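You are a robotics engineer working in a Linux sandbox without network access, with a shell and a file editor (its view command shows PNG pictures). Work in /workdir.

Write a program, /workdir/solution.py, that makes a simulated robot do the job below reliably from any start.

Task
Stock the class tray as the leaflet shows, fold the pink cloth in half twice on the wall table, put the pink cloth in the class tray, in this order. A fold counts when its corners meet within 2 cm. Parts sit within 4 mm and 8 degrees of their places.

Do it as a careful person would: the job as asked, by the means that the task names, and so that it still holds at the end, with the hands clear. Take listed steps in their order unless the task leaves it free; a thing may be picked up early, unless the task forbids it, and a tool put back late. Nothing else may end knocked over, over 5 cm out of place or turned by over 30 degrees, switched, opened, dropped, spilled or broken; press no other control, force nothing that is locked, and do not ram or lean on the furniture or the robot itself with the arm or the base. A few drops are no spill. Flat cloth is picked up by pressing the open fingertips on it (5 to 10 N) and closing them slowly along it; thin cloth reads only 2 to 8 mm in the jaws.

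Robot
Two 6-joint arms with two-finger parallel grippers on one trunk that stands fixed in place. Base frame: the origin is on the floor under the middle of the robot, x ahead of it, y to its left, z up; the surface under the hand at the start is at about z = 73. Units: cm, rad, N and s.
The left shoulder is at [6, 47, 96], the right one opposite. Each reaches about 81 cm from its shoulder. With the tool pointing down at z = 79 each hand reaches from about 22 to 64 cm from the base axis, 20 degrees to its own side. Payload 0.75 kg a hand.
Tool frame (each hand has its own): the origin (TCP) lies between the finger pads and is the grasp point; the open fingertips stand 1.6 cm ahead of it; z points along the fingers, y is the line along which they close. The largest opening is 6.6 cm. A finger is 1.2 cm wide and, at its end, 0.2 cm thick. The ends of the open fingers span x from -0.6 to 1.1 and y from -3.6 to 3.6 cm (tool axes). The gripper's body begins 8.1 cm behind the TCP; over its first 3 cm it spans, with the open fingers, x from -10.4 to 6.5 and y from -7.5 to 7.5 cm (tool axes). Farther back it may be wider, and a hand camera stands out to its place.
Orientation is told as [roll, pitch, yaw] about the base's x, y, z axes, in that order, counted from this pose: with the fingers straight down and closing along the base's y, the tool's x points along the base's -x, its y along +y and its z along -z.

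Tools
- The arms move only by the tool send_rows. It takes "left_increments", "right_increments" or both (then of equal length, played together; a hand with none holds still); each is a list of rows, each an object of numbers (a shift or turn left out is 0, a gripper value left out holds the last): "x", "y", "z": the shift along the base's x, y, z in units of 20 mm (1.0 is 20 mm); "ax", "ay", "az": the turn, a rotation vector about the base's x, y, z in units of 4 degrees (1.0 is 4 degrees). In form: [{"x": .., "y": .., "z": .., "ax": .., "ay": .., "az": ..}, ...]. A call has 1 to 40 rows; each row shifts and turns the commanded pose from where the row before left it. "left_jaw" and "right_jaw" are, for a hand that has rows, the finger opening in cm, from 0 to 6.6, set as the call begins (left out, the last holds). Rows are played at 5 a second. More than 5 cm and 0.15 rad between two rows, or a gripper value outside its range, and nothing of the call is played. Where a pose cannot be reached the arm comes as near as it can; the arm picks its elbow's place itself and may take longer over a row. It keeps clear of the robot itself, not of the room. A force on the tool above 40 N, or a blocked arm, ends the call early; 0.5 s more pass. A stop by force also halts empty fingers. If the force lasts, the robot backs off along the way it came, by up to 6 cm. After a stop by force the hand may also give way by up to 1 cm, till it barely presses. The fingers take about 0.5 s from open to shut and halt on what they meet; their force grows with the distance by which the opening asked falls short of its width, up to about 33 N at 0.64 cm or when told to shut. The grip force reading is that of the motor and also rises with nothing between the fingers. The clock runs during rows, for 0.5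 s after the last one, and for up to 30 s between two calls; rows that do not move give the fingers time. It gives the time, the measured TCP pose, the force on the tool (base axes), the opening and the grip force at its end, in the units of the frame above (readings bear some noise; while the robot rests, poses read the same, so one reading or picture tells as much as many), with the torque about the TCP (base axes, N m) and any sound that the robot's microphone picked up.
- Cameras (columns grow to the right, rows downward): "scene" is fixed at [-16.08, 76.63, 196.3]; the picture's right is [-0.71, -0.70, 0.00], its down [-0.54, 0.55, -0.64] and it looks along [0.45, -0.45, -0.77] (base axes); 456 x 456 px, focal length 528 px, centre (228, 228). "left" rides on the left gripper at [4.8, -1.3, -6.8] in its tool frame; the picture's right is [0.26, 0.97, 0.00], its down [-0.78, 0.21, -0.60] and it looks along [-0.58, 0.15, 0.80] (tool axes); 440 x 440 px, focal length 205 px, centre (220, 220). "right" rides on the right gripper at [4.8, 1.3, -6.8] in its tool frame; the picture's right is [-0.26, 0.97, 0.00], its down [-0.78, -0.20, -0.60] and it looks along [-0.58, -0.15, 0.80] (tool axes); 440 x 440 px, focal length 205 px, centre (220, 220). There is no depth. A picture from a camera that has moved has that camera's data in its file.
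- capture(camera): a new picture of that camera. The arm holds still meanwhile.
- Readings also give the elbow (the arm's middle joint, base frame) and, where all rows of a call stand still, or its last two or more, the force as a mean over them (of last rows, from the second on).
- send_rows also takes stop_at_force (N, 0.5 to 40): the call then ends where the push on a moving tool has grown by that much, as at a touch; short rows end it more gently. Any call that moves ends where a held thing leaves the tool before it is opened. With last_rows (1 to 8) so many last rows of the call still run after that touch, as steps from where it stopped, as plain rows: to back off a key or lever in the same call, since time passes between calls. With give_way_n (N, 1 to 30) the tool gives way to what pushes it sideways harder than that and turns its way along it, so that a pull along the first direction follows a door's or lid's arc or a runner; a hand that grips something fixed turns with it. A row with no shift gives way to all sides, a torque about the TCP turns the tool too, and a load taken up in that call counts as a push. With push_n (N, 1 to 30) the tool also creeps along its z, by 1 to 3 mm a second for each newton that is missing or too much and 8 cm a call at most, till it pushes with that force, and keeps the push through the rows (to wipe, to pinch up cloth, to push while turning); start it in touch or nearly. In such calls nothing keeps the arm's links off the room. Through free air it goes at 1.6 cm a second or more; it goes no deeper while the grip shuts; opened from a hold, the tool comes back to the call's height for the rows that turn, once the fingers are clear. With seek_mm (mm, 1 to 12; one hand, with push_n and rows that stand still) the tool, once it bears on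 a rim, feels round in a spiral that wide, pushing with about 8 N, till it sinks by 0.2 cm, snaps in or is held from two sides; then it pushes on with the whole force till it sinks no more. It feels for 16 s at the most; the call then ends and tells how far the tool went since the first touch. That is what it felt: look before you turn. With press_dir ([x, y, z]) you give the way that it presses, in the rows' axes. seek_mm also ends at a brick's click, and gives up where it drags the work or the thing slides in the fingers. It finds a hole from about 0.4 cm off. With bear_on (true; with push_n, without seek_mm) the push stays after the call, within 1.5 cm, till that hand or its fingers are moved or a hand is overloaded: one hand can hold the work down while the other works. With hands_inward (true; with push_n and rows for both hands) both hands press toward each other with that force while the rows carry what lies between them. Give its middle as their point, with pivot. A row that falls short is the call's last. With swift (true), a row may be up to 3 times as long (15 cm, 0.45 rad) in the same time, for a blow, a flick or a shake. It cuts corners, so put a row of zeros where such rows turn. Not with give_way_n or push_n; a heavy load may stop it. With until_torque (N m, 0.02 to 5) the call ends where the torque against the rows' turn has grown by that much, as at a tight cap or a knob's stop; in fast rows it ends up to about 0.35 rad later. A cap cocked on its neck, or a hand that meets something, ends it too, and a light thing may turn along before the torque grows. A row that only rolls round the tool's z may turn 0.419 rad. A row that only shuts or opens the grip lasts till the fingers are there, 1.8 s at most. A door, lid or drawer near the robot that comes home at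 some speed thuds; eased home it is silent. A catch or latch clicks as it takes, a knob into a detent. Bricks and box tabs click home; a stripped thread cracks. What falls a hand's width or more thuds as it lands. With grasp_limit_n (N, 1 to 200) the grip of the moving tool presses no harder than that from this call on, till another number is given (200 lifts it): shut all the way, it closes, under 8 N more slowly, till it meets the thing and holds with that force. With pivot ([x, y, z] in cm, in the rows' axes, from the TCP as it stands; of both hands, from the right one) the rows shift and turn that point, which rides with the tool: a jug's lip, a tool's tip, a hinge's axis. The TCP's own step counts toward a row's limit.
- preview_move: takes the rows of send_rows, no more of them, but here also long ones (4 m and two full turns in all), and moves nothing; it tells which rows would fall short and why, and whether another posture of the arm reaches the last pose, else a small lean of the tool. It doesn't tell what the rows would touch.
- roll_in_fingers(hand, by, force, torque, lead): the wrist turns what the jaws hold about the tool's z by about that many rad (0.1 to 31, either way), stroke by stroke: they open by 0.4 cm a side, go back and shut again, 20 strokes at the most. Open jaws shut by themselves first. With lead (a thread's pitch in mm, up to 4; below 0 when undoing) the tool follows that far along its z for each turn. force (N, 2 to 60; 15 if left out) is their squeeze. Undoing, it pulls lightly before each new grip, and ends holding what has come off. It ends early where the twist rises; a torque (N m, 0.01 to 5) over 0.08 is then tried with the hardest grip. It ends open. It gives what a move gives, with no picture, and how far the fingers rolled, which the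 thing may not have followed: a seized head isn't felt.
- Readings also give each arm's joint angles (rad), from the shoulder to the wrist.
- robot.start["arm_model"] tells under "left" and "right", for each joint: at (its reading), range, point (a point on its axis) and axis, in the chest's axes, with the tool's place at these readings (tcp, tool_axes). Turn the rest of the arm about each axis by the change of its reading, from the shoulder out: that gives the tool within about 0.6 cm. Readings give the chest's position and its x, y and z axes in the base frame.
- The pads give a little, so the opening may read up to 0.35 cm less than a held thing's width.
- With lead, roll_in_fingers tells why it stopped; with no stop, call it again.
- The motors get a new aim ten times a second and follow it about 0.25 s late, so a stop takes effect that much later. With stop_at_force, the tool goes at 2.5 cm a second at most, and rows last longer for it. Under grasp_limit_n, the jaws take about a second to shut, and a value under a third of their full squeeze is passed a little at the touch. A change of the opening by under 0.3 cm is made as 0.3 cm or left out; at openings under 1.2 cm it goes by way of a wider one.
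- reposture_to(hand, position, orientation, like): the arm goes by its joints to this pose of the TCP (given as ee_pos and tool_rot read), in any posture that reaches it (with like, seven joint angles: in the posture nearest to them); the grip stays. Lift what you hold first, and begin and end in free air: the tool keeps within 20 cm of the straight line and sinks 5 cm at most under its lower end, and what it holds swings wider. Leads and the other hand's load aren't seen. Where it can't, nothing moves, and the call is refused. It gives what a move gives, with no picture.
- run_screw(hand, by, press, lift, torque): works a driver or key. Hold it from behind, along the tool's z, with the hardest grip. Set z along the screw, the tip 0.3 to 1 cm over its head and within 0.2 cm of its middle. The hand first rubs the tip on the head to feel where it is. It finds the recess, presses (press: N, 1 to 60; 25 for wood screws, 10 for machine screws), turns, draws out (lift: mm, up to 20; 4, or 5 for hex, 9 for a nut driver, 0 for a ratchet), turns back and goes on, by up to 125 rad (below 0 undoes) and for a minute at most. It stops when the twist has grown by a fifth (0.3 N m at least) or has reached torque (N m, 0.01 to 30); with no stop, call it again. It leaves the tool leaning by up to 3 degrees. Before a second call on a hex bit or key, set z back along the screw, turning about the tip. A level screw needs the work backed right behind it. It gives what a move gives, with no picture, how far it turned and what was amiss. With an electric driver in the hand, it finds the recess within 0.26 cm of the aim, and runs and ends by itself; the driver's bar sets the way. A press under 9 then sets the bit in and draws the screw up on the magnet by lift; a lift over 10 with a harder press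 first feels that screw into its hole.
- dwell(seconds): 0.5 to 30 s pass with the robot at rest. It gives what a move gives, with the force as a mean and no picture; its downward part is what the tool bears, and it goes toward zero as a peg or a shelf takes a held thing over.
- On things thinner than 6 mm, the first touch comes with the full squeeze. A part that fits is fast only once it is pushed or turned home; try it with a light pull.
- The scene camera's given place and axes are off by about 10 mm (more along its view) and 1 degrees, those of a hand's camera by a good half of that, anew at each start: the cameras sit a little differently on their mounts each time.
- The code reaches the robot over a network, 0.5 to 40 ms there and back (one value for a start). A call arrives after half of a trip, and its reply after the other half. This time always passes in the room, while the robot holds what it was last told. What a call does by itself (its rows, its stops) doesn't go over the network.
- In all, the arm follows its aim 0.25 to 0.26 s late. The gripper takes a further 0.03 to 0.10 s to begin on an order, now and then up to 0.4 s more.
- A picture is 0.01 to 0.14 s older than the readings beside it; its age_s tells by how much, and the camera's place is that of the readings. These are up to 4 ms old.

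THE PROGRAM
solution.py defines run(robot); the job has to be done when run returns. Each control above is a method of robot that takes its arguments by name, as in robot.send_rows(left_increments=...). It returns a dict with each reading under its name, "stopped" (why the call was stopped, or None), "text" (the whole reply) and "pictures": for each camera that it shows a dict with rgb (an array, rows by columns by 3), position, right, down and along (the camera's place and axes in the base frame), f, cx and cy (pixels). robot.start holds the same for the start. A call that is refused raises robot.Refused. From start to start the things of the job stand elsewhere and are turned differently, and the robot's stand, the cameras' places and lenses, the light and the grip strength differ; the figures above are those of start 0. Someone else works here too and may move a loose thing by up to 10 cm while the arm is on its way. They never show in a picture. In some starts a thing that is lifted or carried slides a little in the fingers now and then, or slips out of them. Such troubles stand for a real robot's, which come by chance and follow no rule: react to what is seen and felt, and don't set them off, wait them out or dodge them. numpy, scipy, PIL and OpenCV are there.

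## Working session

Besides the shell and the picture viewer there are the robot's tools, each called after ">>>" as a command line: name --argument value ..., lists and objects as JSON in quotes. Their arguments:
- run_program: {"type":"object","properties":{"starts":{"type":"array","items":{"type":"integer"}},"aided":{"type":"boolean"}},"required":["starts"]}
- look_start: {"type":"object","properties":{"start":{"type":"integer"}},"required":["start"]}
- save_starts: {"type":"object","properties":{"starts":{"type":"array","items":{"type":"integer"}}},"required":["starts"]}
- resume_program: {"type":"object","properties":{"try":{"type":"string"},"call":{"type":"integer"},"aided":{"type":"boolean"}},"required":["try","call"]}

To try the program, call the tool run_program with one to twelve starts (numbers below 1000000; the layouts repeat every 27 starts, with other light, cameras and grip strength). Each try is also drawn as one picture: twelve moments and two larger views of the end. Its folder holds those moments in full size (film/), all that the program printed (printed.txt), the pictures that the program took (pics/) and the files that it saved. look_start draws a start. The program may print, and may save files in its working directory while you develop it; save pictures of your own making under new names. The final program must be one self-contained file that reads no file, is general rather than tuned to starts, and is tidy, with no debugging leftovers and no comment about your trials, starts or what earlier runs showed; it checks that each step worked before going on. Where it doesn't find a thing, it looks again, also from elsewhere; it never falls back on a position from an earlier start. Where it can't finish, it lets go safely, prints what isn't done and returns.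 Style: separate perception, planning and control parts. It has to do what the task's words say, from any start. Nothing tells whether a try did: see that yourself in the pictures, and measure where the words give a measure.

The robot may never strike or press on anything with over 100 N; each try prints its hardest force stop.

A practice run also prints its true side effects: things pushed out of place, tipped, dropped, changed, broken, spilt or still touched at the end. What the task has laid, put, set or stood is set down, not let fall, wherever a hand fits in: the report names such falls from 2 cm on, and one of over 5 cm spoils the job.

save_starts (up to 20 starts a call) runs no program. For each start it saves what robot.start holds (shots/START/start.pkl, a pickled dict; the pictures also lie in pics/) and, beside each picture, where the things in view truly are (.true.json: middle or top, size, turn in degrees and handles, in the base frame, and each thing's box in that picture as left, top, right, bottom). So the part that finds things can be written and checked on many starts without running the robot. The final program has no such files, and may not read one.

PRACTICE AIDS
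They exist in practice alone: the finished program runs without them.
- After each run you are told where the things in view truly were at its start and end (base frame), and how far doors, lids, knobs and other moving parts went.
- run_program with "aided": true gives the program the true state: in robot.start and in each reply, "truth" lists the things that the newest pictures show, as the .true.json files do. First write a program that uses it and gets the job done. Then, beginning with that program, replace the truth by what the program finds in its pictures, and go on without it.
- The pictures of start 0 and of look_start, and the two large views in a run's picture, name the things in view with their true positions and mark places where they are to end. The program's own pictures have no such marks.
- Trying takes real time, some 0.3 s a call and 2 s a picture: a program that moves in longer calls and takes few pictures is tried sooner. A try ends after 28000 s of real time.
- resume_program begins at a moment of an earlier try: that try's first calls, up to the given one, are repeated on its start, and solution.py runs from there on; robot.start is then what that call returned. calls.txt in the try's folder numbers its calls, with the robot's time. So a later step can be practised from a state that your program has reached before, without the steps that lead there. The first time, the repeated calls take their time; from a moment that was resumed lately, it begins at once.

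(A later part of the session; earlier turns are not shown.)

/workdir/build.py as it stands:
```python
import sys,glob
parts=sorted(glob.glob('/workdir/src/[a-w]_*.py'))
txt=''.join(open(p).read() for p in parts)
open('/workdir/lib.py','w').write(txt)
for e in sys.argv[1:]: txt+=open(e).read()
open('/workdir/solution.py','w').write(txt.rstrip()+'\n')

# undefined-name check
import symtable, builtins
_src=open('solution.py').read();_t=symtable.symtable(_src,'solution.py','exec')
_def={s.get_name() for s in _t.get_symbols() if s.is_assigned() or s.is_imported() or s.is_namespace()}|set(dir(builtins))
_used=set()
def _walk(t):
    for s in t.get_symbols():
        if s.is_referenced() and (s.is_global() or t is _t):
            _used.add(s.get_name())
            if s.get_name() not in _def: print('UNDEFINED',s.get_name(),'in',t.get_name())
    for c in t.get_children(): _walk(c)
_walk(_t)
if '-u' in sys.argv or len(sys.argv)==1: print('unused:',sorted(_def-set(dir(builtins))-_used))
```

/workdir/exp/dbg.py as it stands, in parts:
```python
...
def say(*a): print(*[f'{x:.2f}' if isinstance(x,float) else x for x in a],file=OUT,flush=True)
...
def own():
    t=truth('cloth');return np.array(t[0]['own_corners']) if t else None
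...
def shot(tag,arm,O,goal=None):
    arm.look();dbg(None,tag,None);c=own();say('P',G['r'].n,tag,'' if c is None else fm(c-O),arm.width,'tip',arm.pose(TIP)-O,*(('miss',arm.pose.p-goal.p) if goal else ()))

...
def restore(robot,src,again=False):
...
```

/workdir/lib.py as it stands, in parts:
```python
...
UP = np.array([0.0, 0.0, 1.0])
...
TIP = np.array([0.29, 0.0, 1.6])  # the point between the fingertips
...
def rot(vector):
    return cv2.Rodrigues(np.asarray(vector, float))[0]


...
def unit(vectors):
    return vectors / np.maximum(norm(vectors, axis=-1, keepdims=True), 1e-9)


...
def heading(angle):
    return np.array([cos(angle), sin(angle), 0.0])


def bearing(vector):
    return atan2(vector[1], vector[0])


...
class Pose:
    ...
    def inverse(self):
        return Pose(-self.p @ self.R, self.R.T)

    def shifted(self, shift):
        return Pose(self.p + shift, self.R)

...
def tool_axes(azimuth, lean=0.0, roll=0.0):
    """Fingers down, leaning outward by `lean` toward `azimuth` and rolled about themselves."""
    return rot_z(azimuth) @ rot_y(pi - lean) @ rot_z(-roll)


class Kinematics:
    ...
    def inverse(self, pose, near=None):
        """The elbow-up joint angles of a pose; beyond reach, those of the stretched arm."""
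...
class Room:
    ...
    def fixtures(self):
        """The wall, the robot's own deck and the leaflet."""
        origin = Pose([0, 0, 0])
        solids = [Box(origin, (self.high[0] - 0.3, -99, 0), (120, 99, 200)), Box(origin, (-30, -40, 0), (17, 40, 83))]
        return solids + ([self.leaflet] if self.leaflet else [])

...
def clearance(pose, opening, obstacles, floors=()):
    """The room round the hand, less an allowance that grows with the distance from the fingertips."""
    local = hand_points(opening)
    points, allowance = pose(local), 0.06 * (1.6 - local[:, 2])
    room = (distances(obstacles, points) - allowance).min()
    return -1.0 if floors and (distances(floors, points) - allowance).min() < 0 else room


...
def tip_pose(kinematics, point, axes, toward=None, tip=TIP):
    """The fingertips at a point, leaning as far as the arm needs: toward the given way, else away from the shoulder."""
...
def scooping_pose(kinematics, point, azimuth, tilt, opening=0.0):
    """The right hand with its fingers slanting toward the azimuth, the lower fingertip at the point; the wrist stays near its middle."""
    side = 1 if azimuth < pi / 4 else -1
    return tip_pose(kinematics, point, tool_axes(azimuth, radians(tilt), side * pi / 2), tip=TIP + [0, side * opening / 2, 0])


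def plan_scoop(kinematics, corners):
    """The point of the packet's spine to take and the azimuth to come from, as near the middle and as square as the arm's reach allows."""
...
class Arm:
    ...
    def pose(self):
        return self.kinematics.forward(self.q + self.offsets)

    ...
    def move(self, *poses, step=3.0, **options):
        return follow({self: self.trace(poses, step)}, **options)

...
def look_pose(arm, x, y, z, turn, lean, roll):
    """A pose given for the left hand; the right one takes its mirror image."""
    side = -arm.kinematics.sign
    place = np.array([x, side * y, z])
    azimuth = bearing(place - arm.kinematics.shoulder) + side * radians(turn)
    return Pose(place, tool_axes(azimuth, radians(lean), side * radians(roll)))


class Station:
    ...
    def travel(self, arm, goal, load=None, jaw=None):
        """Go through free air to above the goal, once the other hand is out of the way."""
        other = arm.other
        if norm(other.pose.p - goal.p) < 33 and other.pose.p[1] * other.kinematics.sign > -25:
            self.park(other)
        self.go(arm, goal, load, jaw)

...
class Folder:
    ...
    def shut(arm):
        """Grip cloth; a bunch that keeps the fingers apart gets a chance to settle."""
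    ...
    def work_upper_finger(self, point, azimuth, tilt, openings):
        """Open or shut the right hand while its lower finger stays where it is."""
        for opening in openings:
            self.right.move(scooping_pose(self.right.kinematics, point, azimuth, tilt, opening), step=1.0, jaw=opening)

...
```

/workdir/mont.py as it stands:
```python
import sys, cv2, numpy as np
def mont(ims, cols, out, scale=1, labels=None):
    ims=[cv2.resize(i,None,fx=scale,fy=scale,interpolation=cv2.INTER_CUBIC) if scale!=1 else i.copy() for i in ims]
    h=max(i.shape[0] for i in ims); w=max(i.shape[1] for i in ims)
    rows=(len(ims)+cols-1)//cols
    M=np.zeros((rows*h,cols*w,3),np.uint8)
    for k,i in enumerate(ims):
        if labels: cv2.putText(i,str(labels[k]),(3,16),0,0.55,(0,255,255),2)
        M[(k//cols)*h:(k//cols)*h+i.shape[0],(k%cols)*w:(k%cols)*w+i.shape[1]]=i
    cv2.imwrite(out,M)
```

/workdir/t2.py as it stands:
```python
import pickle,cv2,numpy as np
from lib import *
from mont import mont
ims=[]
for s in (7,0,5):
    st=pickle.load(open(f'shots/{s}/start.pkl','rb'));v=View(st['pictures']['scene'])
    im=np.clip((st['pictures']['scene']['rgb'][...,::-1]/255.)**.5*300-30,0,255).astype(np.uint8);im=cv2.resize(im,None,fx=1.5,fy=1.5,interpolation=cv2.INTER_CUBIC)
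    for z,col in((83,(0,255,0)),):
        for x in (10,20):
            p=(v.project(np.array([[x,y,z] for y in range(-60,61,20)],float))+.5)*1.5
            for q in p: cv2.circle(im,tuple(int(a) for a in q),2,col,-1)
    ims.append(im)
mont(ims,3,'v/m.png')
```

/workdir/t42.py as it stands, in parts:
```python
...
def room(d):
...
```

```bash
cd /workdir && cat src/a_head.py exp/dbg.py t47.py exp/t2.py
```

```text
"""Stock the class tray as the leaflet shows, fold the pink cloth twice and lay it in the tray.

Units are cm and rad in the robot's base frame. The file has five parts: geometry, perception,
planning, control and the job itself.
"""
from collections import namedtuple
from contextlib import suppress
from copy import copy
from dataclasses import dataclass, field, replace
from functools import lru_cache
from itertools import product
from math import acos, atan2, ceil, cos, degrees, hypot, pi, radians, sin

import cv2
import numpy as np
from numpy.linalg import norm
from scipy.ndimage import map_coordinates
from scipy.optimize import least_squares, linear_sum_assignment
from scipy.spatial.transform import Rotation

TABLE_Z = 73.0
UP = np.array([0.0, 0.0, 1.0])
PAD = np.array([0.29, 0.0, 0.9])  # the middle of the finger pads in the tool's frame
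TIP = np.array([0.29, 0.0, 1.6])  # the point between the fingertips


class Trouble(Exception):
    """A step did not work."""


# ======================================================================================
# Geometry
# ======================================================================================

def rot(vector):
    return cv2.Rodrigues(np.asarray(vector, float))[0]


def rot_vector(matrix):
    return Rotation.from_matrix(matrix).as_rotvec()


def rot_y(angle):
    return np.array([[cos(angle), 0, sin(angle)], [0, 1, 0], [-sin(angle), 0, cos(angle)]])


def rot_z(angle):
    return np.array([[cos(angle), -sin(angle), 0], [sin(angle), cos(angle), 0], [0, 0, 1]])


def unit(vectors):
    return vectors / np.maximum(norm(vectors, axis=-1, keepdims=True), 1e-9)


def wrap(angle):
    return (angle + pi) % (2 * pi) - pi


def heading(angle):
    return np.array([cos(angle), sin(angle), 0.0])


def bearing(vector):
    return atan2(vector[1], vector[0])


def angle_between(a, b):
    return acos(np.clip(unit(a) @ unit(b), -1, 1))


class Pose:
    """A place p with axes R (columns). `a @ b` chains poses, `a(points)` maps points."""

    def __init__(self, p, R=np.eye(3)):
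        self.p, self.R = np.array(p, float), np.array(R, float)

    def __matmul__(self, other):
        return Pose(self(other.p), self.R @ other.R)

    def __call__(self, points):
        return np.asarray(points, float) @ self.R.T + self.p

    def local(self, points):
        return (np.asarray(points, float) - self.p) @ self.R

    def inverse(self):
        return Pose(-self.p @ self.R, self.R.T)

    def shifted(self, shift):
        return Pose(self.p + shift, self.R)

    def turned(self, vector, about=None):
        about = self.p if about is None else about
        turn = rot(vector)
        return Pose(about + turn @ (self.p - about), turn @ self.R)

    def toward(self, other, share):
        turn = rot(rot_vector(other.R @ self.R.T) * share)
        return Pose(self.p + (other.p - self.p) * share, turn @ self.R)

    def gap(self, other):
        return norm(other.p - self.p), norm(rot_vector(other.R @ self.R.T))


def tool_axes(azimuth, lean=0.0, roll=0.0):
    """Fingers down, leaning outward by `lean` toward `azimuth` and rolled about themselves."""
    return rot_z(azimuth) @ rot_y(pi - lean) @ rot_z(-roll)


class Kinematics:
    """One arm: waist, shoulder, elbow and a three-joint wrist."""

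    UPPER_ARM, FOREARM, HAND = (5.955, 30.0), 30.0, 19.97
    LOW = np.array([-3.0, -1.78, 0.06, -3.0, -1.8, -3.0])
    HIGH = np.array([3.0, 1.2, 3.07, 3.0, 2.16, 3.0])

    def __init__(self, side):
        self.sign = 1 if side == "right" else -1
        self.shoulder = np.array([6.0, -47.0 * self.sign, 96.0])

    def joints(self, q):
        """The elbow, the wrist and the tool's pose."""
        upper = rot_z(self.sign * q[0]) @ rot_y(q[1])
        lower = upper @ rot_y(q[2])
        hand = lower @ rot_z(self.sign * q[3]) @ rot_y(q[4]) @ rot_z(self.sign * q[5])
        elbow = self.shoulder + upper @ [self.UPPER_ARM[0], 0, self.UPPER_ARM[1]]
        wrist = elbow + lower[:, 2] * self.FOREARM
        return elbow, wrist, Pose(wrist + hand[:, 2] * self.HAND, hand)

    def forward(self, q):
        return self.joints(q)[2]

    def wrist_range(self, pose):
        return norm(pose.p - self.HAND * pose.R[:, 2] - self.shoulder)

    def inverse(self, pose, near=None):
        """The elbow-up joint angles of a pose; beyond reach, those of the stretched arm."""
        w = pose.p - self.HAND * pose.R[:, 2] - self.shoulder
        upper, bend = hypot(*self.UPPER_ARM), atan2(*self.UPPER_ARM)
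        span = np.clip(norm(w), 5.0, upper + self.FOREARM - 1e-3)
        inner = acos((upper ** 2 + span ** 2 - self.FOREARM ** 2) / (2 * upper * span))
        q1 = atan2(hypot(w[0], w[1]), w[2]) - inner - bend
        q2 = acos((span ** 2 - upper ** 2 - self.FOREARM ** 2) / (2 * upper * self.FOREARM)) + bend
        m = (rot_z(bearing(w)) @ rot_y(q1 + q2)).T @ pose.R
        q3, q4, q5 = atan2(m[1, 2], m[0, 2]), acos(np.clip(m[2, 2], -1, 1)), atan2(m[2, 1], -m[2, 0])
        signs = np.array([self.sign, 1, 1, self.sign, 1, self.sign])
        both = signs * wrap(np.array([[bearing(w), q1, q2, q3, q4, q5],
                                      [bearing(w), q1, q2, q3 + pi, -q4, q5 + pi]]))
        if near is None:
            return both[0]
        return both[np.argmin(norm(both - near, axis=1))]

    def nudge(self, q, point, target, joints):
        """Small turns of three joints that bring a point of the tool to a target; if these can't, the first three."""
        here, turns = self.forward(q)(point), np.zeros(6)
        levers = np.array([(self.forward(q + 1e-4 * joint)(point) - here) / 1e-4 for joint in np.eye(6)])
        if np.linalg.svd(levers[joints])[1][-1] < 6:
            joints = [0, 1, 2]
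        for _ in range(2):
            turns[joints] += np.linalg.lstsq(levers[joints].T, target - self.forward(q + turns)(point), rcond=0.03)[0]
        return turns

    def reaches(self, pose, spare=1.0):
        q = self.inverse(pose)
        within = (q > self.LOW).all() and (q < self.HIGH).all()
        return within and self.wrist_range(pose) < hypot(*self.UPPER_ARM) + self.FOREARM - spare

    def weight_torques(self, q):
        """Rough torques (N m) of the arm's own weight about the shoulder and the elbow."""
        elbow, wrist, tool = self.joints(q)
        out = heading(self.sign * q[0])
        masses = ((0.7 * elbow + 0.3 * self.shoulder, 0.8), (0.35 * elbow + 0.65 * wrist, 0.73),
                  (0.55 * wrist + 0.45 * tool.p, 0.72))
        return np.array([sum(0.0981 * m * (p - joint) @ out for p, m in masses[first:])
                         for first, joint in enumerate((self.shoulder, elbow))])


class Box:
    def __init__(self, pose, low, high):
        self.pose = Pose(pose((np.array(low) + high) / 2), pose.R)
        self.half = (np.array(high) - low) / 2
        self.centre, self.size = self.pose.p, norm(self.half)

    def distance(self, points):
        beyond = abs(self.pose.local(points)) - self.half
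        return norm(np.maximum(beyond, 0), axis=-1) + np.minimum(beyond.max(-1), 0)


class Cylinder:
    def __init__(self, base, axis, radius, low, high, bore=-9.0):
        self.centre, self.axis, self.half = base + axis * (low + high) / 2, axis, (high - low) / 2
        self.radius, self.bore, self.size = radius, bore, hypot(radius, self.half)

    def distance(self, points):
        offsets = points - self.centre
        along = offsets @ self.axis
        off_axis = np.sqrt(np.maximum((offsets ** 2).sum(-1) - along ** 2, 0))
        side, end = np.maximum(off_axis - self.radius, self.bore - off_axis), abs(along) - self.half
        return np.hypot(np.maximum(side, 0), np.maximum(end, 0)) + np.minimum(np.maximum(side, end), 0)


def circle(count):
    angles = np.arange(count) * 2 * pi / count
    return np.c_[np.cos(angles), np.sin(angles), np.zeros(count)]


def across(axis):
    """Two directions square to the axis and to each other."""
    first = unit(np.cross(axis, [1, 0, 0] if abs(axis[0]) < 0.7 else [0, 1, 0]))
    return np.array([first, np.cross(axis, first)])


def inset(points, corners):
    """How far points lie inside the anticlockwise corners."""
    inward = np.cross(UP, unit(np.roll(corners, -1, 0) - corners))
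    return ((points[:, None] - corners) * inward).sum(2).min(1)


import pickle,os,time
np.set_printoptions(precision=2,suppress=True,linewidth=170)
OUT=open('out.txt','w');G={}
def say(*a): print(*[f'{x:.2f}' if isinstance(x,float) else x for x in a],file=OUT,flush=True)
class Rec:
    def __init__(s,robot): s.r=robot; s.start=robot.start; s.Refused=robot.Refused; s.truth=robot.start.get('truth'); s.n=0; G['r']=s; s.t=0
    def __getattr__(s,name):
        def call(**k):
            if s.n>G.get('limit',900): raise RuntimeError('call limit')
            r=getattr(s.r,name)(**k); s.n+=1
            if name=='capture': s.truth=r.get('truth')
            else:
                s.t=r.get('t',s.t)
                if r.get('stopped'): say('STOP',s.n,r['stopped'][:200])
            return r
        return call
_look=Arm.look
def look(s):
    G['v']=v=_look(s);G['im']=None;return v
Arm.look=look
def canvas():
    if G.get('im') is None: G['im']=cv2.resize(np.clip(G['v'].rgb,0,255).astype(np.uint8)[...,::-1],None,fx=2,fy=2,interpolation=cv2.INTER_CUBIC)
    return G['im']
def dots(pts,col):
    v=G['v'];u=v.project(pts);im=canvas()
    for p in u[v.sees(u)]: cv2.circle(im,tuple(np.round((p*2+.5)*4).astype(int).tolist()),5,col,-1,cv2.LINE_AA,2)
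    cv2.imwrite(f"d{G['r'].n:04d}.jpg",im[::-1,::-1],[cv2.IMWRITE_JPEG_QUALITY,92])
def truth(name): return [t for t in G['r'].truth or [] if name in t['name']]
def dbg(arm,tag,part,*more):
    v=G['v'];G['part']=part
    pickle.dump(dict(rgb=v.rgb.astype(np.float16),cam=(v.camera.p,v.camera.R),tool=(v.tool.p,v.tool.R),free=v.free,f=v.f,part=part and (part.colour,part.centre,part.axis),tag=tag,truth=G['r'].truth),open(f"v{G['r'].n:04d}.pkl",'wb'))
    if part is None: return dots(np.array([[0,0,300.]]),(0,0,0))
    dots(part_outline(part,v.camera.p)[0],(0,255,0))
    t=G['t']=min(truth(part.kind.name),key=lambda t:norm(t['centre']-part.centre),default=None)
    say(' ',G['r'].n,tag,part.centre,f'fit {part.fit:.2f}',*more,*(('t-e',t['centre']-part.centre,t['tilt']) if t else ()))
def dbgtray(arm,tray):
    dots(tray.pose(tray.edges(tray.pose.local(G['v'].camera.p),G['room'].stocked)[0]),(0,0,255))
    T=[t for t in truth('class tray') if 'centre' in t]
    if T and G.get('t'):
        P=Pose([*T[0]['centre'][:2],73],rot_z(radians(T[0]['yaw']+90)))
        say('    REL',G['part'].kind.name,P.local(G['t']['centre'])-tray.pose.local(G['part'].centre),T[0]['centre'][:2],T[0]['yaw'],f'{tray.fit:.2f}')
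def desc(m):
    if m.pose is None: return 'NONE'
    z=m.pose.R[:,2];return f"cost {m.cost:.1f} lean {degrees(acos(-z[2])):.0f} az {degrees(bearing(z)):.0f} open {m.opening:.1f}"
def run(robot):
    robot=Rec(robot);t0=time.time()
    try: go(robot)
    except Exception:
        import traceback;say(traceback.format_exc()[-700:])
    say('end',robot.n,robot.t,time.time()-t0,time.process_time())
def own():
    t=truth('cloth');return np.array(t[0]['own_corners']) if t else None
def fm(c): return ' | '.join(' '.join(f'{v:.1f}' for v in p) for p in c)+f" spread {norm(c[:,None]-c,axis=2).max():.1f}"
def tcloth(): return None if own() is None else fm(own())
def dbgcloth(tag,c):
    ok=~np.isnan(c).any(1);dots(np.vstack([edge_points([G['v']])[0],[[0,0,300.]]]),(255,0,0))
    if ok.sum()>1: dots(np.vstack([np.linspace(a,b,30) for a,b in zip(c[ok],np.roll(c[ok],1,0))]),(0,255,0))
    say(' ',G['r'].n,tag,c[:,:2].ravel(),'T',tcloth())
def shot(tag,arm,O,goal=None):
    arm.look();dbg(None,tag,None);c=own();say('P',G['r'].n,tag,'' if c is None else fm(c-O),arm.width,'tip',arm.pose(TIP)-O,*(('miss',arm.pose.p-goal.p) if goal else ()))

def keep(st,*more):
    r=st.robot
    st.robot=st.left.robot=st.right.robot=None
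    import types,sys
    m=sys.modules.setdefault(Station.__module__,types.ModuleType(Station.__module__));m.__dict__.update({k:v for k,v in globals().items() if isinstance(v,type)})
    pickle.dump((st,more),open(f'state{r.n}.pkl','wb'));say('KEPT',r.n)
    st.robot=st.left.robot=st.right.robot=r
def restore(robot,src,again=False):
    import glob,types,sys
    m=sys.modules.setdefault(Station.__module__,types.ModuleType(Station.__module__));m.__dict__.update({k:v for k,v in globals().items() if isinstance(v,type)})
    no=os.getcwd().split('start')[-1];f=sorted(glob.glob(f'/workdir/runs/{src}_start{no}/state*.pkl'))[-1]
    st,more=pickle.load(open(f,'rb'));st.robot=st.left.robot=st.right.robot=robot;robot.n=int(f.split('state')[-1][:-4]);G['room']=st.room
    if again:
        robot.n=0
        for a in st.arms: a.take(robot.start);a.guess_aim(0.5)
    return st,*more
import sys,glob,re,numpy as np
np.set_printoptions(precision=1,suppress=True,linewidth=190,sign=' ',floatmode='fixed')
def C(l): return np.array([list(map(float,x.split()[-3:] if i<3 else x.split()[:3])) for i,x in enumerate(l.split('|'))])
sp=lambda c:np.linalg.norm(c[:,None]-c,axis=2).max().round(1)
for f in sorted(sum([glob.glob(f'runs/{r}_start*/out.txt') for r in sys.argv[1:]],[])):
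    L=open(f).read().split('\n');g=lambda k:[l for l in L if re.match(r'P \d+ '+k,l) and '|' in l]
    o=[f[5:8]+'_'+f.split('start')[1].split('/')[0].ljust(4),sum('P tent' in l for l in L)]
    if g('f1'):
        l=g('f1')[0];tz=float(l.split('tip')[1].strip(' []').split()[2]);z=-C(l)[:,2]+np.array([tz,-tz,-tz,tz]);o+=['hang',z[[0,3,1,2]]]
    if g('under'):
        a=C(g('under')[0]);o+=['strip',np.array([a[0,1]-a[3,1],a[1,1]-a[2,1]])]
    if g('done'):
        a=C(g('done')[-1])[:,:2];a-=a[3];o+=['x',a[:3,0],'y',a[:3,1],sp(a)]
    s=[l for l in L if l.startswith('stowed') and '|' in l]
    if s:
        b=C(s[-1])[:,1::-1];b-=b[3];o+=['tray',b[:3,0],b[:3,1],sp(b),g('spine')[-1].split('tip')[0].split()[-1]]
    e=[l for l in L if 'Trouble:' in l or 'Error' in l]
    print(*o,*(x[-40:] for x in e))
def go(robot):
    st,F,c=restore(robot,'069',True);L,R=st.arms
    for a in st.arms: a.guess_aim(0.0)
    for h in (0,1.5,2,3,4):
        if h: F.lift_off(h)
        shot(f'R{h}',R,R.pose(TIP));shot(f'L{h}',L,L.pose(TIP))
```

```bash
cd /workdir && cat md.py; for s in 295 283 291 304 277 293 290 306; do echo == $s; grep -E "packet size|clear|  low|  under|^P [0-9]+ (under|spine|stow|done)|stowed" runs/078_start$s/out.txt | tail -10 | cut -c1-200; done
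```

```text
import sys,glob,cv2,numpy as np
from mont import mont
# md.py run cols size n1 n2 ...  (crop: c0 c1 c2 c3 through env)
import os
run,cols,size=sys.argv[1],int(sys.argv[2]),int(sys.argv[3]);ims=[];L=[]
crop=list(map(int,os.environ.get('CROP','0 880 0 880').split()))
for n in sys.argv[4:]:
    r=run
    if ':' in n: r,n=n.split(':')
    im=cv2.imread(f'runs/{r}/d{int(n):04d}.jpg')[crop[0]:crop[1],crop[2]:crop[3]];ims.append(cv2.resize(im,None,fx=size/im.shape[1],fy=size/im.shape[1],interpolation=cv2.INTER_AREA));L.append(n)
mont(ims,cols,'v/m.png',1,L)
== 295
P 175 done 0.6 -0.2 -0.0 | 1.0 0.6 -0.0 | 1.6 -0.6 0.3 | 0.5 -0.4 -0.1 spread 1.4 1.50 tip [-2.59  1.33 10.24]
packet size [0.68 0.15]
  clear 17.00 1.76 [ 1.28  1.06  1.08 -1.17  0.79  0.2 ]
  low [-0.08  0.11  0.15] [ -4.5 -14.8   4.2]
  under [-0.04  0.06 -0.14] [ -6.6 -17.9   5.8]
P 185 under 17.6 5.3 -0.0 | 18.1 6.1 -0.0 | 18.6 4.8 0.3 | 17.5 5.2 -0.1 spread 1.4 6.60 tip [4.   1.31 2.45]
P 192 spine 18.3 5.2 -0.0 | 18.9 5.9 -0.0 | 19.4 4.7 0.3 | 18.2 5.0 -0.1 spread 1.3 0.15 tip [2.82 0.93 1.48]
P 195 stow -0.6 22.0 0.4 | -0.4 21.9 0.5 | -0.3 20.9 0.7 | -1.1 24.9 3.6 spread 5.0 0.12 tip [ 2.63 18.69 17.91]
P 197 stow 1.1 10.9 2.0 | 1.5 10.9 1.9 | 1.3 10.9 1.3 | 4.7 9.4 0.9 spread 4.1 0.15 tip [-0.71 -6.17  1.41]
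stowed [ -4.92   6.67 -13.58   4.41  -8.7  -12.68   2.07  -8.66] 62.1 -29.6 75.3 | 62.4 -29.7 75.2 | 62.2 -29.6 74.5 | 65.6 -31.2 74.2 spread 4.0
== 283
P 182 done 0.5 2.0 -0.0 | 0.5 2.8 -0.0 | 0.2 1.3 1.6 | 0.7 0.7 -0.0 spread 2.2 1.48 tip [-2.02  1.7  10.63]
packet size [0.29 0.14]
  clear 22.00 2.18 [ 1.25  1.04  1.13 -1.22  0.7   0.18]
  low [-0.1   0.32  0.72] [ -6.6 -15.9  10.5]
  under [-1.1  0.9  0.7] [-12.7 -18.   14.4]
P 192 under 15.6 8.4 -0.0 | 15.6 9.3 -0.0 | 15.3 7.8 1.6 | 15.8 7.2 -0.0 spread 2.2 6.57 tip [2.82 2.51 3.3 ]
P 199 spine 17.2 8.9 -0.0 | 17.3 9.7 -0.0 | 17.0 8.2 1.6 | 17.6 7.6 -0.0 spread 2.2 0.18 tip [2.97 1.19 1.88]
P 202 stow 3.6 19.3 -0.1 | 3.7 19.3 -0.1 | 3.8 17.5 2.2 | 5.6 20.0 1.2 spread 3.2 0.17 tip [ 1.22 19.05 17.83]
P 204 stow 6.3 9.8 0.3 | 6.5 9.8 0.2 | 5.6 9.2 0.1 | 7.1 8.3 0.2 spread 1.8 0.18 tip [-0.38 -6.17  1.52]
stowed [-13.74  -7.31   0.64  -7.11   1.05  10.17 -14.05   9.85] 50.0 -24.9 73.8 | 50.2 -24.9 73.7 | 49.3 -25.5 73.6 | 50.8 -26.4 73.7 spread 1.8
== 291
P 181 done -0.5 1.8 -0.0 | -0.8 2.0 0.8 | 0.5 1.7 0.8 | -1.2 1.7 -0.0 spread 1.9 1.49 tip [-1.85  1.65 10.21]
packet size [-0.27  0.81]
  clear 19.50 2.07 [ 1.26  1.06  1.1  -1.19  0.74  0.19]
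  low [-0.04  0.11  0.17] [ -4.7 -14.7   5.5]
  under [-0.13  0.08 -0.04] [ -7.2 -18.8   5.9]
P 191 under 14.6 8.2 -0.0 | 14.4 8.4 0.8 | 15.6 8.0 0.8 | 13.9 8.1 -0.0 spread 1.9 6.61 tip [3.86 1.5  2.56]
P 198 spine 14.8 8.2 -0.0 | 14.7 8.4 0.6 | 15.9 8.0 0.7 | 14.1 8.1 -0.0 spread 1.9 0.23 tip [2.8  1.19 1.76]
P 201 stow 4.1 20.3 2.7 | 3.9 20.4 0.7 | 2.8 19.5 1.0 | 4.3 20.8 3.3 spread 3.0 0.23 tip [ 1.48 19.01 17.1 ]
P 203 stow 5.7 7.3 0.4 | 5.7 9.4 0.5 | 5.6 8.9 0.2 | 5.5 7.0 0.5 spread 2.4 0.25 tip [-0.2  -6.19  1.55]
stowed [-12.47  -9.71   1.79  -8.31  -0.32   9.47 -14.44   8.57] 46.6 -28.0 73.8 | 46.6 -25.8 73.9 | 46.5 -26.3 73.6 | 46.5 -28.3 73.9 spread 2.5
== 304
P 305 done 0.2 0.7 -0.0 | -0.4 1.4 -0.0 | 0.2 0.7 0.5 | -0.7 0.8 -0.0 spread 1.0 1.48 tip [-2.09  1.33 10.12]
packet size [0.39 0.33]
  clear 22.00 1.65 [ 1.28  1.05  1.12 -1.21  0.72  0.19]
  low [-0.11  0.17  0.36] [ -3.1 -13.9   6.6]
  under [-0.66  0.42  0.33] [ -7.8 -14.7   9. ]
P 315 under 16.4 7.3 -0.0 | 15.9 8.1 -0.0 | 16.5 7.3 0.5 | 15.5 7.5 -0.0 spread 1.1 6.58 tip [3.25 2.03 2.93]
P 322 spine 16.6 7.5 -0.0 | 16.1 8.2 -0.0 | 16.2 7.8 0.4 | 15.7 7.6 -0.0 spread 0.9 0.34 tip [2.82 1.29 1.71]
P 325 stow 3.0 21.8 2.1 | 3.8 21.6 2.5 | 3.3 20.5 2.7 | 3.3 21.8 2.8 spread 1.5 0.34 tip [ 0.68 18.91 17.83]
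P 327 stow 5.3 9.1 0.4 | 5.8 8.6 0.3 | 3.3 8.3 0.3 | 5.4 8.6 0.5 spread 2.5 0.34 tip [-0.04 -6.06  1.58]
stowed [-12.66 -10.     1.64  -8.44  -0.6    8.63 -14.79   7.06] 53.4 -18.2 73.7 | 53.9 -18.6 73.6 | 51.4 -18.9 73.6 | 53.5 -18.7 73.8 spread 2.5
== 277
P 182 done -0.2 0.7 -0.0 | -1.0 1.5 -0.0 | -0.3 0.7 0.2 | -1.1 0.9 -0.0 spread 1.1 1.48 tip [-2.28  1.28 10.18]
packet size [0.65 0.3 ]
  clear 17.00 1.62 [ 1.29  1.06  1.09 -1.17  0.8   0.21]
  low [-0.09  0.23  0.39] [ -4.3 -13.8   6.7]
  under [-0.63  0.45  0.36] [ -8.3 -16.3   8.5]
P 192 under 16.5 6.8 -0.0 | 15.7 7.6 -0.0 | 16.4 6.8 0.1 | 15.6 7.0 -0.0 spread 1.1 6.59 tip [3.41 1.7  2.95]
P 199 spine 16.8 6.9 -0.0 | 16.1 7.7 -0.0 | 16.2 7.2 0.3 | 15.9 7.1 -0.0 spread 1.1 0.27 tip [2.89 1.07 1.93]
P 202 stow 3.8 21.3 2.5 | 3.5 21.1 2.5 | 3.6 20.4 3.1 | 3.7 21.3 3.0 spread 1.1 0.27 tip [ 0.58 18.79 17.93]
P 204 stow 5.1 8.7 0.3 | 4.8 8.7 0.2 | 4.9 8.1 0.2 | 5.0 8.4 0.4 spread 0.6 0.23 tip [-0.24 -6.16  1.45]
stowed [-13.16 -10.1    1.15  -8.78  -0.66   8.44 -14.99   7.08] 53.4 -18.5 73.7 | 53.1 -18.5 73.6 | 53.2 -19.1 73.6 | 53.3 -18.9 73.8 spread 0.6
== 293
P 187 done 0.8 0.3 -0.0 | 0.5 1.1 -0.0 | 1.0 0.5 0.4 | 0.2 0.5 -0.0 spread 0.9 1.48 tip [-1.7   1.58 10.5 ]
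packet size [0.57 0.64]
  clear 22.00 1.99 [ 1.26  1.04  1.13 -1.22  0.7   0.19]
  low [-0.03  0.2   0.6 ] [ -7.8 -16.9  10.8]
  under [-1.11  0.78  0.6 ] [-11.6 -17.7  14.5]
P 197 under 16.6 6.5 -0.0 | 16.4 7.4 -0.0 | 16.9 6.7 0.4 | 16.0 6.8 -0.0 spread 1.0 6.57 tip [2.81 2.39 3.2 ]
P 204 spine 17.9 6.6 -0.0 | 17.7 7.4 -0.0 | 17.7 7.0 0.4 | 17.3 6.9 -0.0 spread 0.8 0.40 tip [2.9  1.07 1.44]
P 207 stow 4.5 21.7 1.3 | 5.3 20.7 1.5 | 4.5 19.8 1.8 | 4.9 21.6 2.0 spread 2.0 0.38 tip [ 0.78 18.74 17.67]
P 209 stow 5.6 9.3 0.2 | 6.2 8.9 0.1 | 5.9 8.6 -0.0 | 5.7 9.0 0.2 spread 0.8 0.38 tip [-0.24 -6.19  1.31]
stowed [-13.07  -8.32   1.05  -7.75   0.73   9.35 -14.42   8.68] 55.2 -11.5 73.8 | 55.8 -11.9 73.7 | 55.4 -12.2 73.6 | 55.3 -11.9 73.8 spread 0.8
== 290
P 180 done 1.0 -0.6 -0.0 | 0.7 -0.2 0.1 | 0.6 -0.5 0.3 | 0.7 -0.3 -0.0 spread 0.5 1.49 tip [-1.83  1.08 10.88]
packet size [0.43 0.06]
  clear 14.50 1.61 [ 1.29  1.07  1.08 -1.15  0.84  0.23]
  low [-0.08  0.06  0.02] [ -4.6 -15.    6.3]
  under [-0.11  0.06 -0.  ] [ -7.3 -18.1   6.5]
P 190 under 17.1 5.2 -0.0 | 16.8 5.6 0.1 | 16.7 5.3 0.3 | 16.9 5.5 -0.0 spread 0.5 6.60 tip [3.98 1.13 2.59]
P 197 spine 17.4 5.2 -0.0 | 17.1 5.6 0.1 | 17.0 5.2 0.3 | 17.1 5.5 -0.0 spread 0.5 0.26 tip [3.06 0.72 1.56]
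P 200 stow 3.8 20.1 2.0 | 4.6 19.8 2.3 | 5.2 19.1 3.1 | 4.2 20.2 2.3 spread 2.0 0.26 tip [ 1.03 18.96 17.62]
P 202 stow 4.3 7.7 0.2 | 5.1 7.1 0.2 | 5.4 6.3 0.1 | 4.6 7.5 0.2 spread 1.8 0.26 tip [-0.28 -6.16  1.44]
stowed [-13.02  -9.77   1.02  -8.27  -0.36   8.77 -15.21   7.24] 52.0 -26.2 73.7 | 52.8 -26.8 73.7 | 53.1 -27.6 73.6 | 52.3 -26.5 73.8 spread 1.8
== 306
P 183 done 0.7 1.1 -0.0 | 1.1 1.5 0.1 | 1.5 1.1 0.5 | 0.2 1.4 -0.0 spread 1.4 1.47 tip [-1.79  1.29 10.44]
packet size [0.62 0.24]
  clear 19.50 1.89 [ 1.27  1.05  1.12 -1.2   0.74  0.21]
  low [ 0.02  0.15 -0.01] [ -3.7 -15.6   5.8]
  under [-0.05  0.04 -0.05] [ -7.2 -19.7   7.5]
P 193 under 17.3 7.4 -0.0 | 17.7 7.9 -0.0 | 18.2 7.4 0.4 | 16.8 7.8 -0.0 spread 1.5 6.60 tip [3.94 1.46 2.55]
P 200 spine 17.6 7.4 -0.0 | 18.0 7.9 0.1 | 17.9 7.7 0.5 | 17.1 7.8 -0.0 spread 0.9 0.42 tip [2.87 0.98 1.69]
P 203 stow 1.8 20.7 1.1 | 1.7 20.7 1.1 | 0.9 19.5 1.5 | 2.8 20.2 1.8 spread 2.0 0.42 tip [-0.13 18.95 17.69]
P 205 stow 5.2 10.2 0.6 | 5.0 10.3 0.6 | 5.0 9.8 0.5 | 6.3 9.5 0.6 spread 1.5 0.39 tip [ 0.19 -6.14  1.23]
stowed [-12.69  -8.82   1.4   -7.26  -0.09   9.73 -14.96   8.69] 54.1 -19.7 73.7 | 53.9 -19.6 73.7 | 53.9 -20.1 73.6 | 55.2 -20.5 73.7 spread 1.6
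```

```bash
cd /workdir && python md.py 078_start295 4 400 185 192 195 197 078_start283:192 078_start283:199 078_start283:202 078_start283:204 078_start291:191 078_start291:198 078_start291:201 078_start291:203 078_start304:315 078_start304:322 078_start304:325 078_start304:327; ls runs/078_start295/film | head -20
```

```text
00_0s.png
01_16s.png
02_39s.png
03_57s.png
04_74s.png
05_96s.png
06_119s.png
07_154s.png
08_183s.png
09_219s.png
10_278s.png
11_310s.png
```

View /workdir/v/m.png

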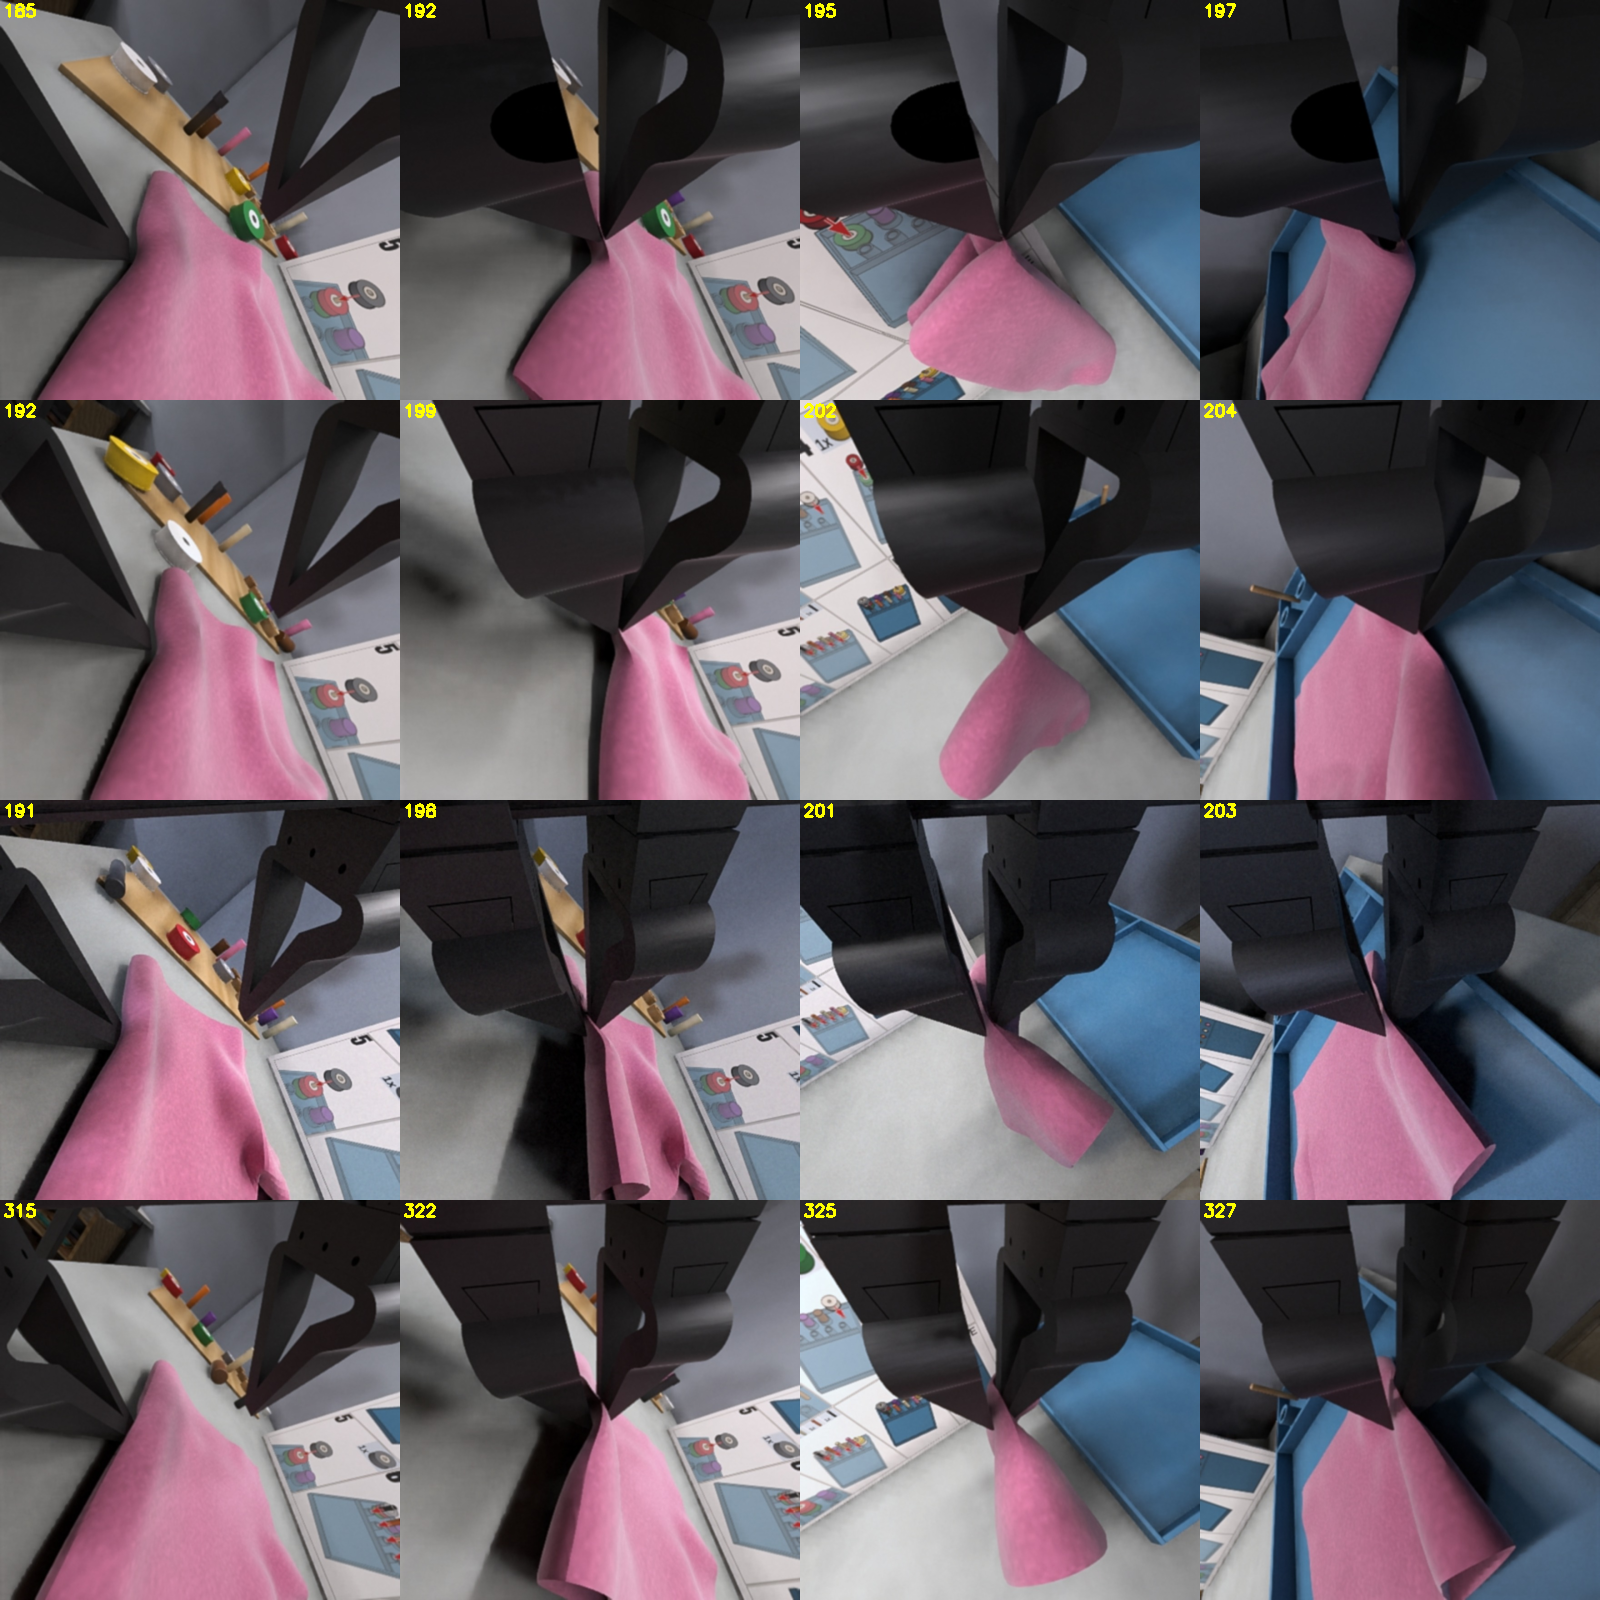

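```bash
cd /workdir && grep KEPT runs/078_start*/out.txt | tr '\n' ' '; cat > exp/t5.py <<'EOF'
def variant():
    f='/workdir/variant.txt';L=open(f).read().split();open(f,'w').write(' '.join(L[1:]));return L[0]
def hangtest(F,grip,azimuth):
    arm=F.right
    arm.move(*[scooping_pose(arm.kinematics, grip + a * heading(azimuth) + z * UP, azimuth, t) for a,z,t in ((1,4,45),(3,10,35),(5,20,15))],step=1.2)
    shot('hang',arm,arm.pose(TIP));say('len',norm(own()-arm.pose(TIP),axis=1))
    F.station.go(F.left,look_pose(F.left,36,34,84,-35,40,0),jaw=6.6);shot('side',F.left,arm.pose(TIP))
def go(robot):
    st,F,c=restore(robot,'078');L,R=st.arms;v=variant();say('variant',v);arm=R;K=R.kinematics
    spine,azimuth=plan_scoop(K,c)
    if v[0] in 'ts':
        tilt,depth=map(float,v[1:].split(','))
        if v[0]=='s': azimuth=radians(35)
        P=lambda u,z,o:scooping_pose(K,spine+u*heading(azimuth)+z*UP,azimuth,tilt,o)
        say('clear',clearance(P(-1.5,0,6.6),6.6,st.room.fixtures()),P(-1.5,0,6.6).R[2,2],K.inverse(P(-1.5,0,6.6)))
        st.travel(arm,P(-1.5,0,6.6),jaw=6.6);arm.move(P(-1.5,2.5,6.6),step=2.0);arm.move(P(-1.5,0,6.6),step=1.0)
        say('low',arm.pose.p-P(-1.5,0,6.6).p,arm.force);shot('low',arm,spine)
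        for u in (depth/2,depth):
            arm.move(P(u,0,6.6),step=0.6);shot('under',arm,spine,P(u,0,6.6))
        grip=spine+(depth+0.9)*heading(azimuth)
        for opening, rise in ((6.6, 0.7), (4.5, 1.1), (2.5, 1.45), (1.2, 1.7), (0.0, 1.7)):
            F.work_upper_finger(grip + rise * UP, azimuth, tilt, [opening])
        F.shut(arm);shot('spine',arm,spine)
    if v[0]=='b':
        bite=float(v[1:]);spine=(c[0]+c[3])/2;along=unit(c[3]-c[0]);ahead=np.cross(along,UP);azimuth=bearing(ahead)
        def P(o,z=0.1): return tip_pose(K,spine+(bite-o/2)*ahead+z*UP,rot(along*radians(-2))@tool_axes(bearing(along)),along)
        o=bite+1.5;say('pose',P(o).R[:,2],K.inverse(P(o)))
        st.travel(arm,P(o),jaw=o);arm.move(P(o,3),step=2.0);arm.move(P(o,1.2),step=1.0);arm.move(P(o),step=0.5);shot('low',arm,spine,P(o))
        for o in np.r_[np.arange(o-1,0.9,-1),0]:
            arm.move(P(o),step=1.0,jaw=o);shot('close',arm,spine,P(o))
        F.shut(arm);shot('spine',arm,spine)
        arm.move(P(0,4).shifted(ahead),P(0,10).shifted(3*ahead),P(0,20).shifted(5*ahead-5*along),step=1.2)
        shot('hang',arm,arm.pose(TIP));say('len',norm(own()-arm.pose(TIP),axis=1))
        F.station.go(F.left,look_pose(F.left,36,34,84,-35,40,0),jaw=6.6);shot('side',F.left,arm.pose(TIP));return
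    hangtest(F,grip,azimuth)
EOF
python build.py exp/dbg.py exp/t5.py; echo "s62,3 b3 t52,4" > variant.txt; cat runs/078_start295/calls.txt | sed -n '176,184p' | cut -c1-100
```

```text
runs/078_start277/out.txt:KEPT 187 runs/078_start280/out.txt:KEPT 182 runs/078_start283/out.txt:KEPT 187 runs/078_start286/out.txt:KEPT 182 runs/078_start290/out.txt:KEPT 185 runs/078_start291/out.txt:KEPT 186 runs/078_start293/out.txt:KEPT 192 runs/078_start295/out.txt:KEPT 180 runs/078_start304/out.txt:KEPT 310 runs/078_start306/out.txt:KEPT 188 176 255.3 s send_rows
177 263.1 s send_rows
178 263.1 s capture
179 264.8 s send_rows
180 264.8 s capture
181 268.0 s send_rows
182 269.5 s send_rows
183 270.6 s send_rows
184 272.8 s send_rows
```

>>> resume_program --try "078_start295" --call 180 --aided true

```text
start 295: the program ran to its end; ended at 290 s after 19 calls; force stops 0; side effects: class cloth is still touched; picture: runs/079_start295/film.png
truly, at the start (base frame, cm): class tray middle [55.2, -39.7, 76.4], turned 82.0 degrees; ribbon spool middle [52.3, 19.5, 74.4], turned 72.0 degrees; ribbon spool middle [34.2, 30.0, 74.5], turned -138.0 degrees; ribbon spool middle [69.3, 24.6, 73.9], turned -137.0 degrees; ribbon spool middle [54.1, 29.6, 74.5], turned -49.0 degrees; ribbon spool middle [36.1, 37.9, 74.5], turned 73.0 degrees; stamen tube middle [43.1, 31.1, 77.0], turned 43.0 degrees; stamen tube middle [64.7, 42.3, 76.4], turned 96.0 degrees; stamen tube middle [71.6, 30.6, 76.4], turned -115.0 degrees; stamen tube middle [52.7, 38.8, 77.0], turned 120.0 degrees; tint pot middle [69.7, 37.6, 75.1], turned 103.0 degrees; tint pot middle [46.1, 36.6, 75.7], turned -96.0 degrees; pink cloth middle [45.7, -3.5, 73.1], its own corners [[31.8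, 13.0, 73.1], [31.7, -20.2, 73.1], [59.4, -19.6, 73.1], [59.6, 12.5, 73.1]], 98% lying open; wall table top [51.0, -5.0, 73.0], turned -90.0 degrees; class tray top [60.9, -40.5, 73.5], turned 82.0 degrees; leaflet middle [67.0, -2.7, 87.7], turned -92.0 degrees
truly, at the end (base frame, cm): class tray middle [55.2, -39.7, 76.4], turned 82.0 degrees; ribbon spool middle [52.3, 19.6, 74.4], turned 72.0 degrees; ribbon spool middle [34.2, 30.0, 74.5], turned -138.0 degrees; ribbon spool middle [69.3, 24.6, 73.9], turned -137.0 degrees; ribbon spool middle [54.1, 29.6, 74.5], turned -49.0 degrees; ribbon spool middle [36.1, 37.9, 74.5], turned 73.0 degrees; stamen tube middle [43.1, 31.1, 77.0], turned 43.0 degrees; stamen tube middle [64.7, 42.3, 76.4], turned 96.0 degrees; stamen tube middle [71.6, 30.6, 76.4], turned -115.0 degrees; stamen tube middle [52.7, 38.8, 77.0], turned 120.0 degrees; tint pot middle [69.7, 37.6, 75.1], turned 103.0 degrees; tint pot middle [46.1, 36.6, 75.7], turned -96.0 degrees; pink cloth middle [46.1, 12.9, 87.4], its own corners [[47.5, 16.5, 79.9], [47.7, 16.8, 78.2], [48.1, 16.9, 78.7], [47.3, 15.5, 80.0]], 9% lying open; wall table top [51.0, -5.0, 73.0], turned -90.0 degrees; class tray top [60.9, -40.5, 73.5], turned 82.0 degrees; parts board middle [47.2, 29.5, 74.1], turned -90.0 degrees
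```

>>> resume_program --try "078_start295" --call 180 --aided true

```text
start 295: the program ran to its end; ended at 284 s after 19 calls; force stops 0; side effects: class cloth is still touched; picture: runs/080_start295/film.png
truly, at the start (base frame, cm): class tray middle [55.2, -39.7, 76.4], turned 82.0 degrees; ribbon spool middle [52.3, 19.5, 74.4], turned 72.0 degrees; ribbon spool middle [34.2, 30.0, 74.5], turned -138.0 degrees; ribbon spool middle [69.3, 24.6, 73.9], turned -137.0 degrees; ribbon spool middle [54.1, 29.6, 74.5], turned -49.0 degrees; ribbon spool middle [36.1, 37.9, 74.5], turned 73.0 degrees; stamen tube middle [43.1, 31.1, 77.0], turned 43.0 degrees; stamen tube middle [64.7, 42.3, 76.4], turned 96.0 degrees; stamen tube middle [71.6, 30.6, 76.4], turned -115.0 degrees; stamen tube middle [52.7, 38.8, 77.0], turned 120.0 degrees; tint pot middle [69.7, 37.6, 75.1], turned 103.0 degrees; tint pot middle [46.1, 36.6, 75.7], turned -96.0 degrees; pink cloth middle [45.7, -3.5, 73.1], its own corners [[31.8, 13.0, 73.1], [31.7, -20.2, 73.1], [59.4, -19.6, 73.1], [59.6, 12.5, 73.1]], 98% lying open; wall table top [51.0, -5.0, 73.0], turned -90.0 degrees; class tray top [60.9, -40.5, 73.5], turned 82.0 degrees; leaflet middle [67.0, -2.7, 87.7], turned -92.0 degrees
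truly, at the end (base frame, cm): class tray middle [55.2, -39.7, 76.4], turned 82.0 degrees; ribbon spool middle [52.3, 19.6, 74.4], turned 72.0 degrees; ribbon spool middle [34.2, 30.0, 74.5], turned -138.0 degrees; ribbon spool middle [69.3, 24.6, 73.9], turned -137.0 degrees; ribbon spool middle [54.1, 29.6, 74.5], turned -49.0 degrees; ribbon spool middle [36.1, 37.9, 74.5], turned 73.0 degrees; stamen tube middle [43.1, 31.1, 77.0], turned 43.0 degrees; stamen tube middle [64.7, 42.3, 76.4], turned 96.0 degrees; stamen tube middle [71.6, 30.6, 76.4], turned -115.0 degrees; stamen tube middle [52.7, 38.8, 77.0], turned 120.0 degrees; tint pot middle [69.7, 37.6, 75.1], turned 103.0 degrees; tint pot middle [46.1, 36.6, 75.7], turned -96.0 degrees; pink cloth middle [45.5, 4.3, 85.1], its own corners [[43.9, 10.3, 77.3], [44.6, 9.9, 77.3], [49.2, 10.7, 78.8], [42.9, 8.7, 77.4]], 6% lying open; wall table top [51.0, -5.0, 73.0], turned -90.0 degrees; parts board middle [47.2, 29.5, 74.1], turned -90.0 degrees; leaflet middle [67.0, -2.7, 87.7], turned -92.0 degrees
```

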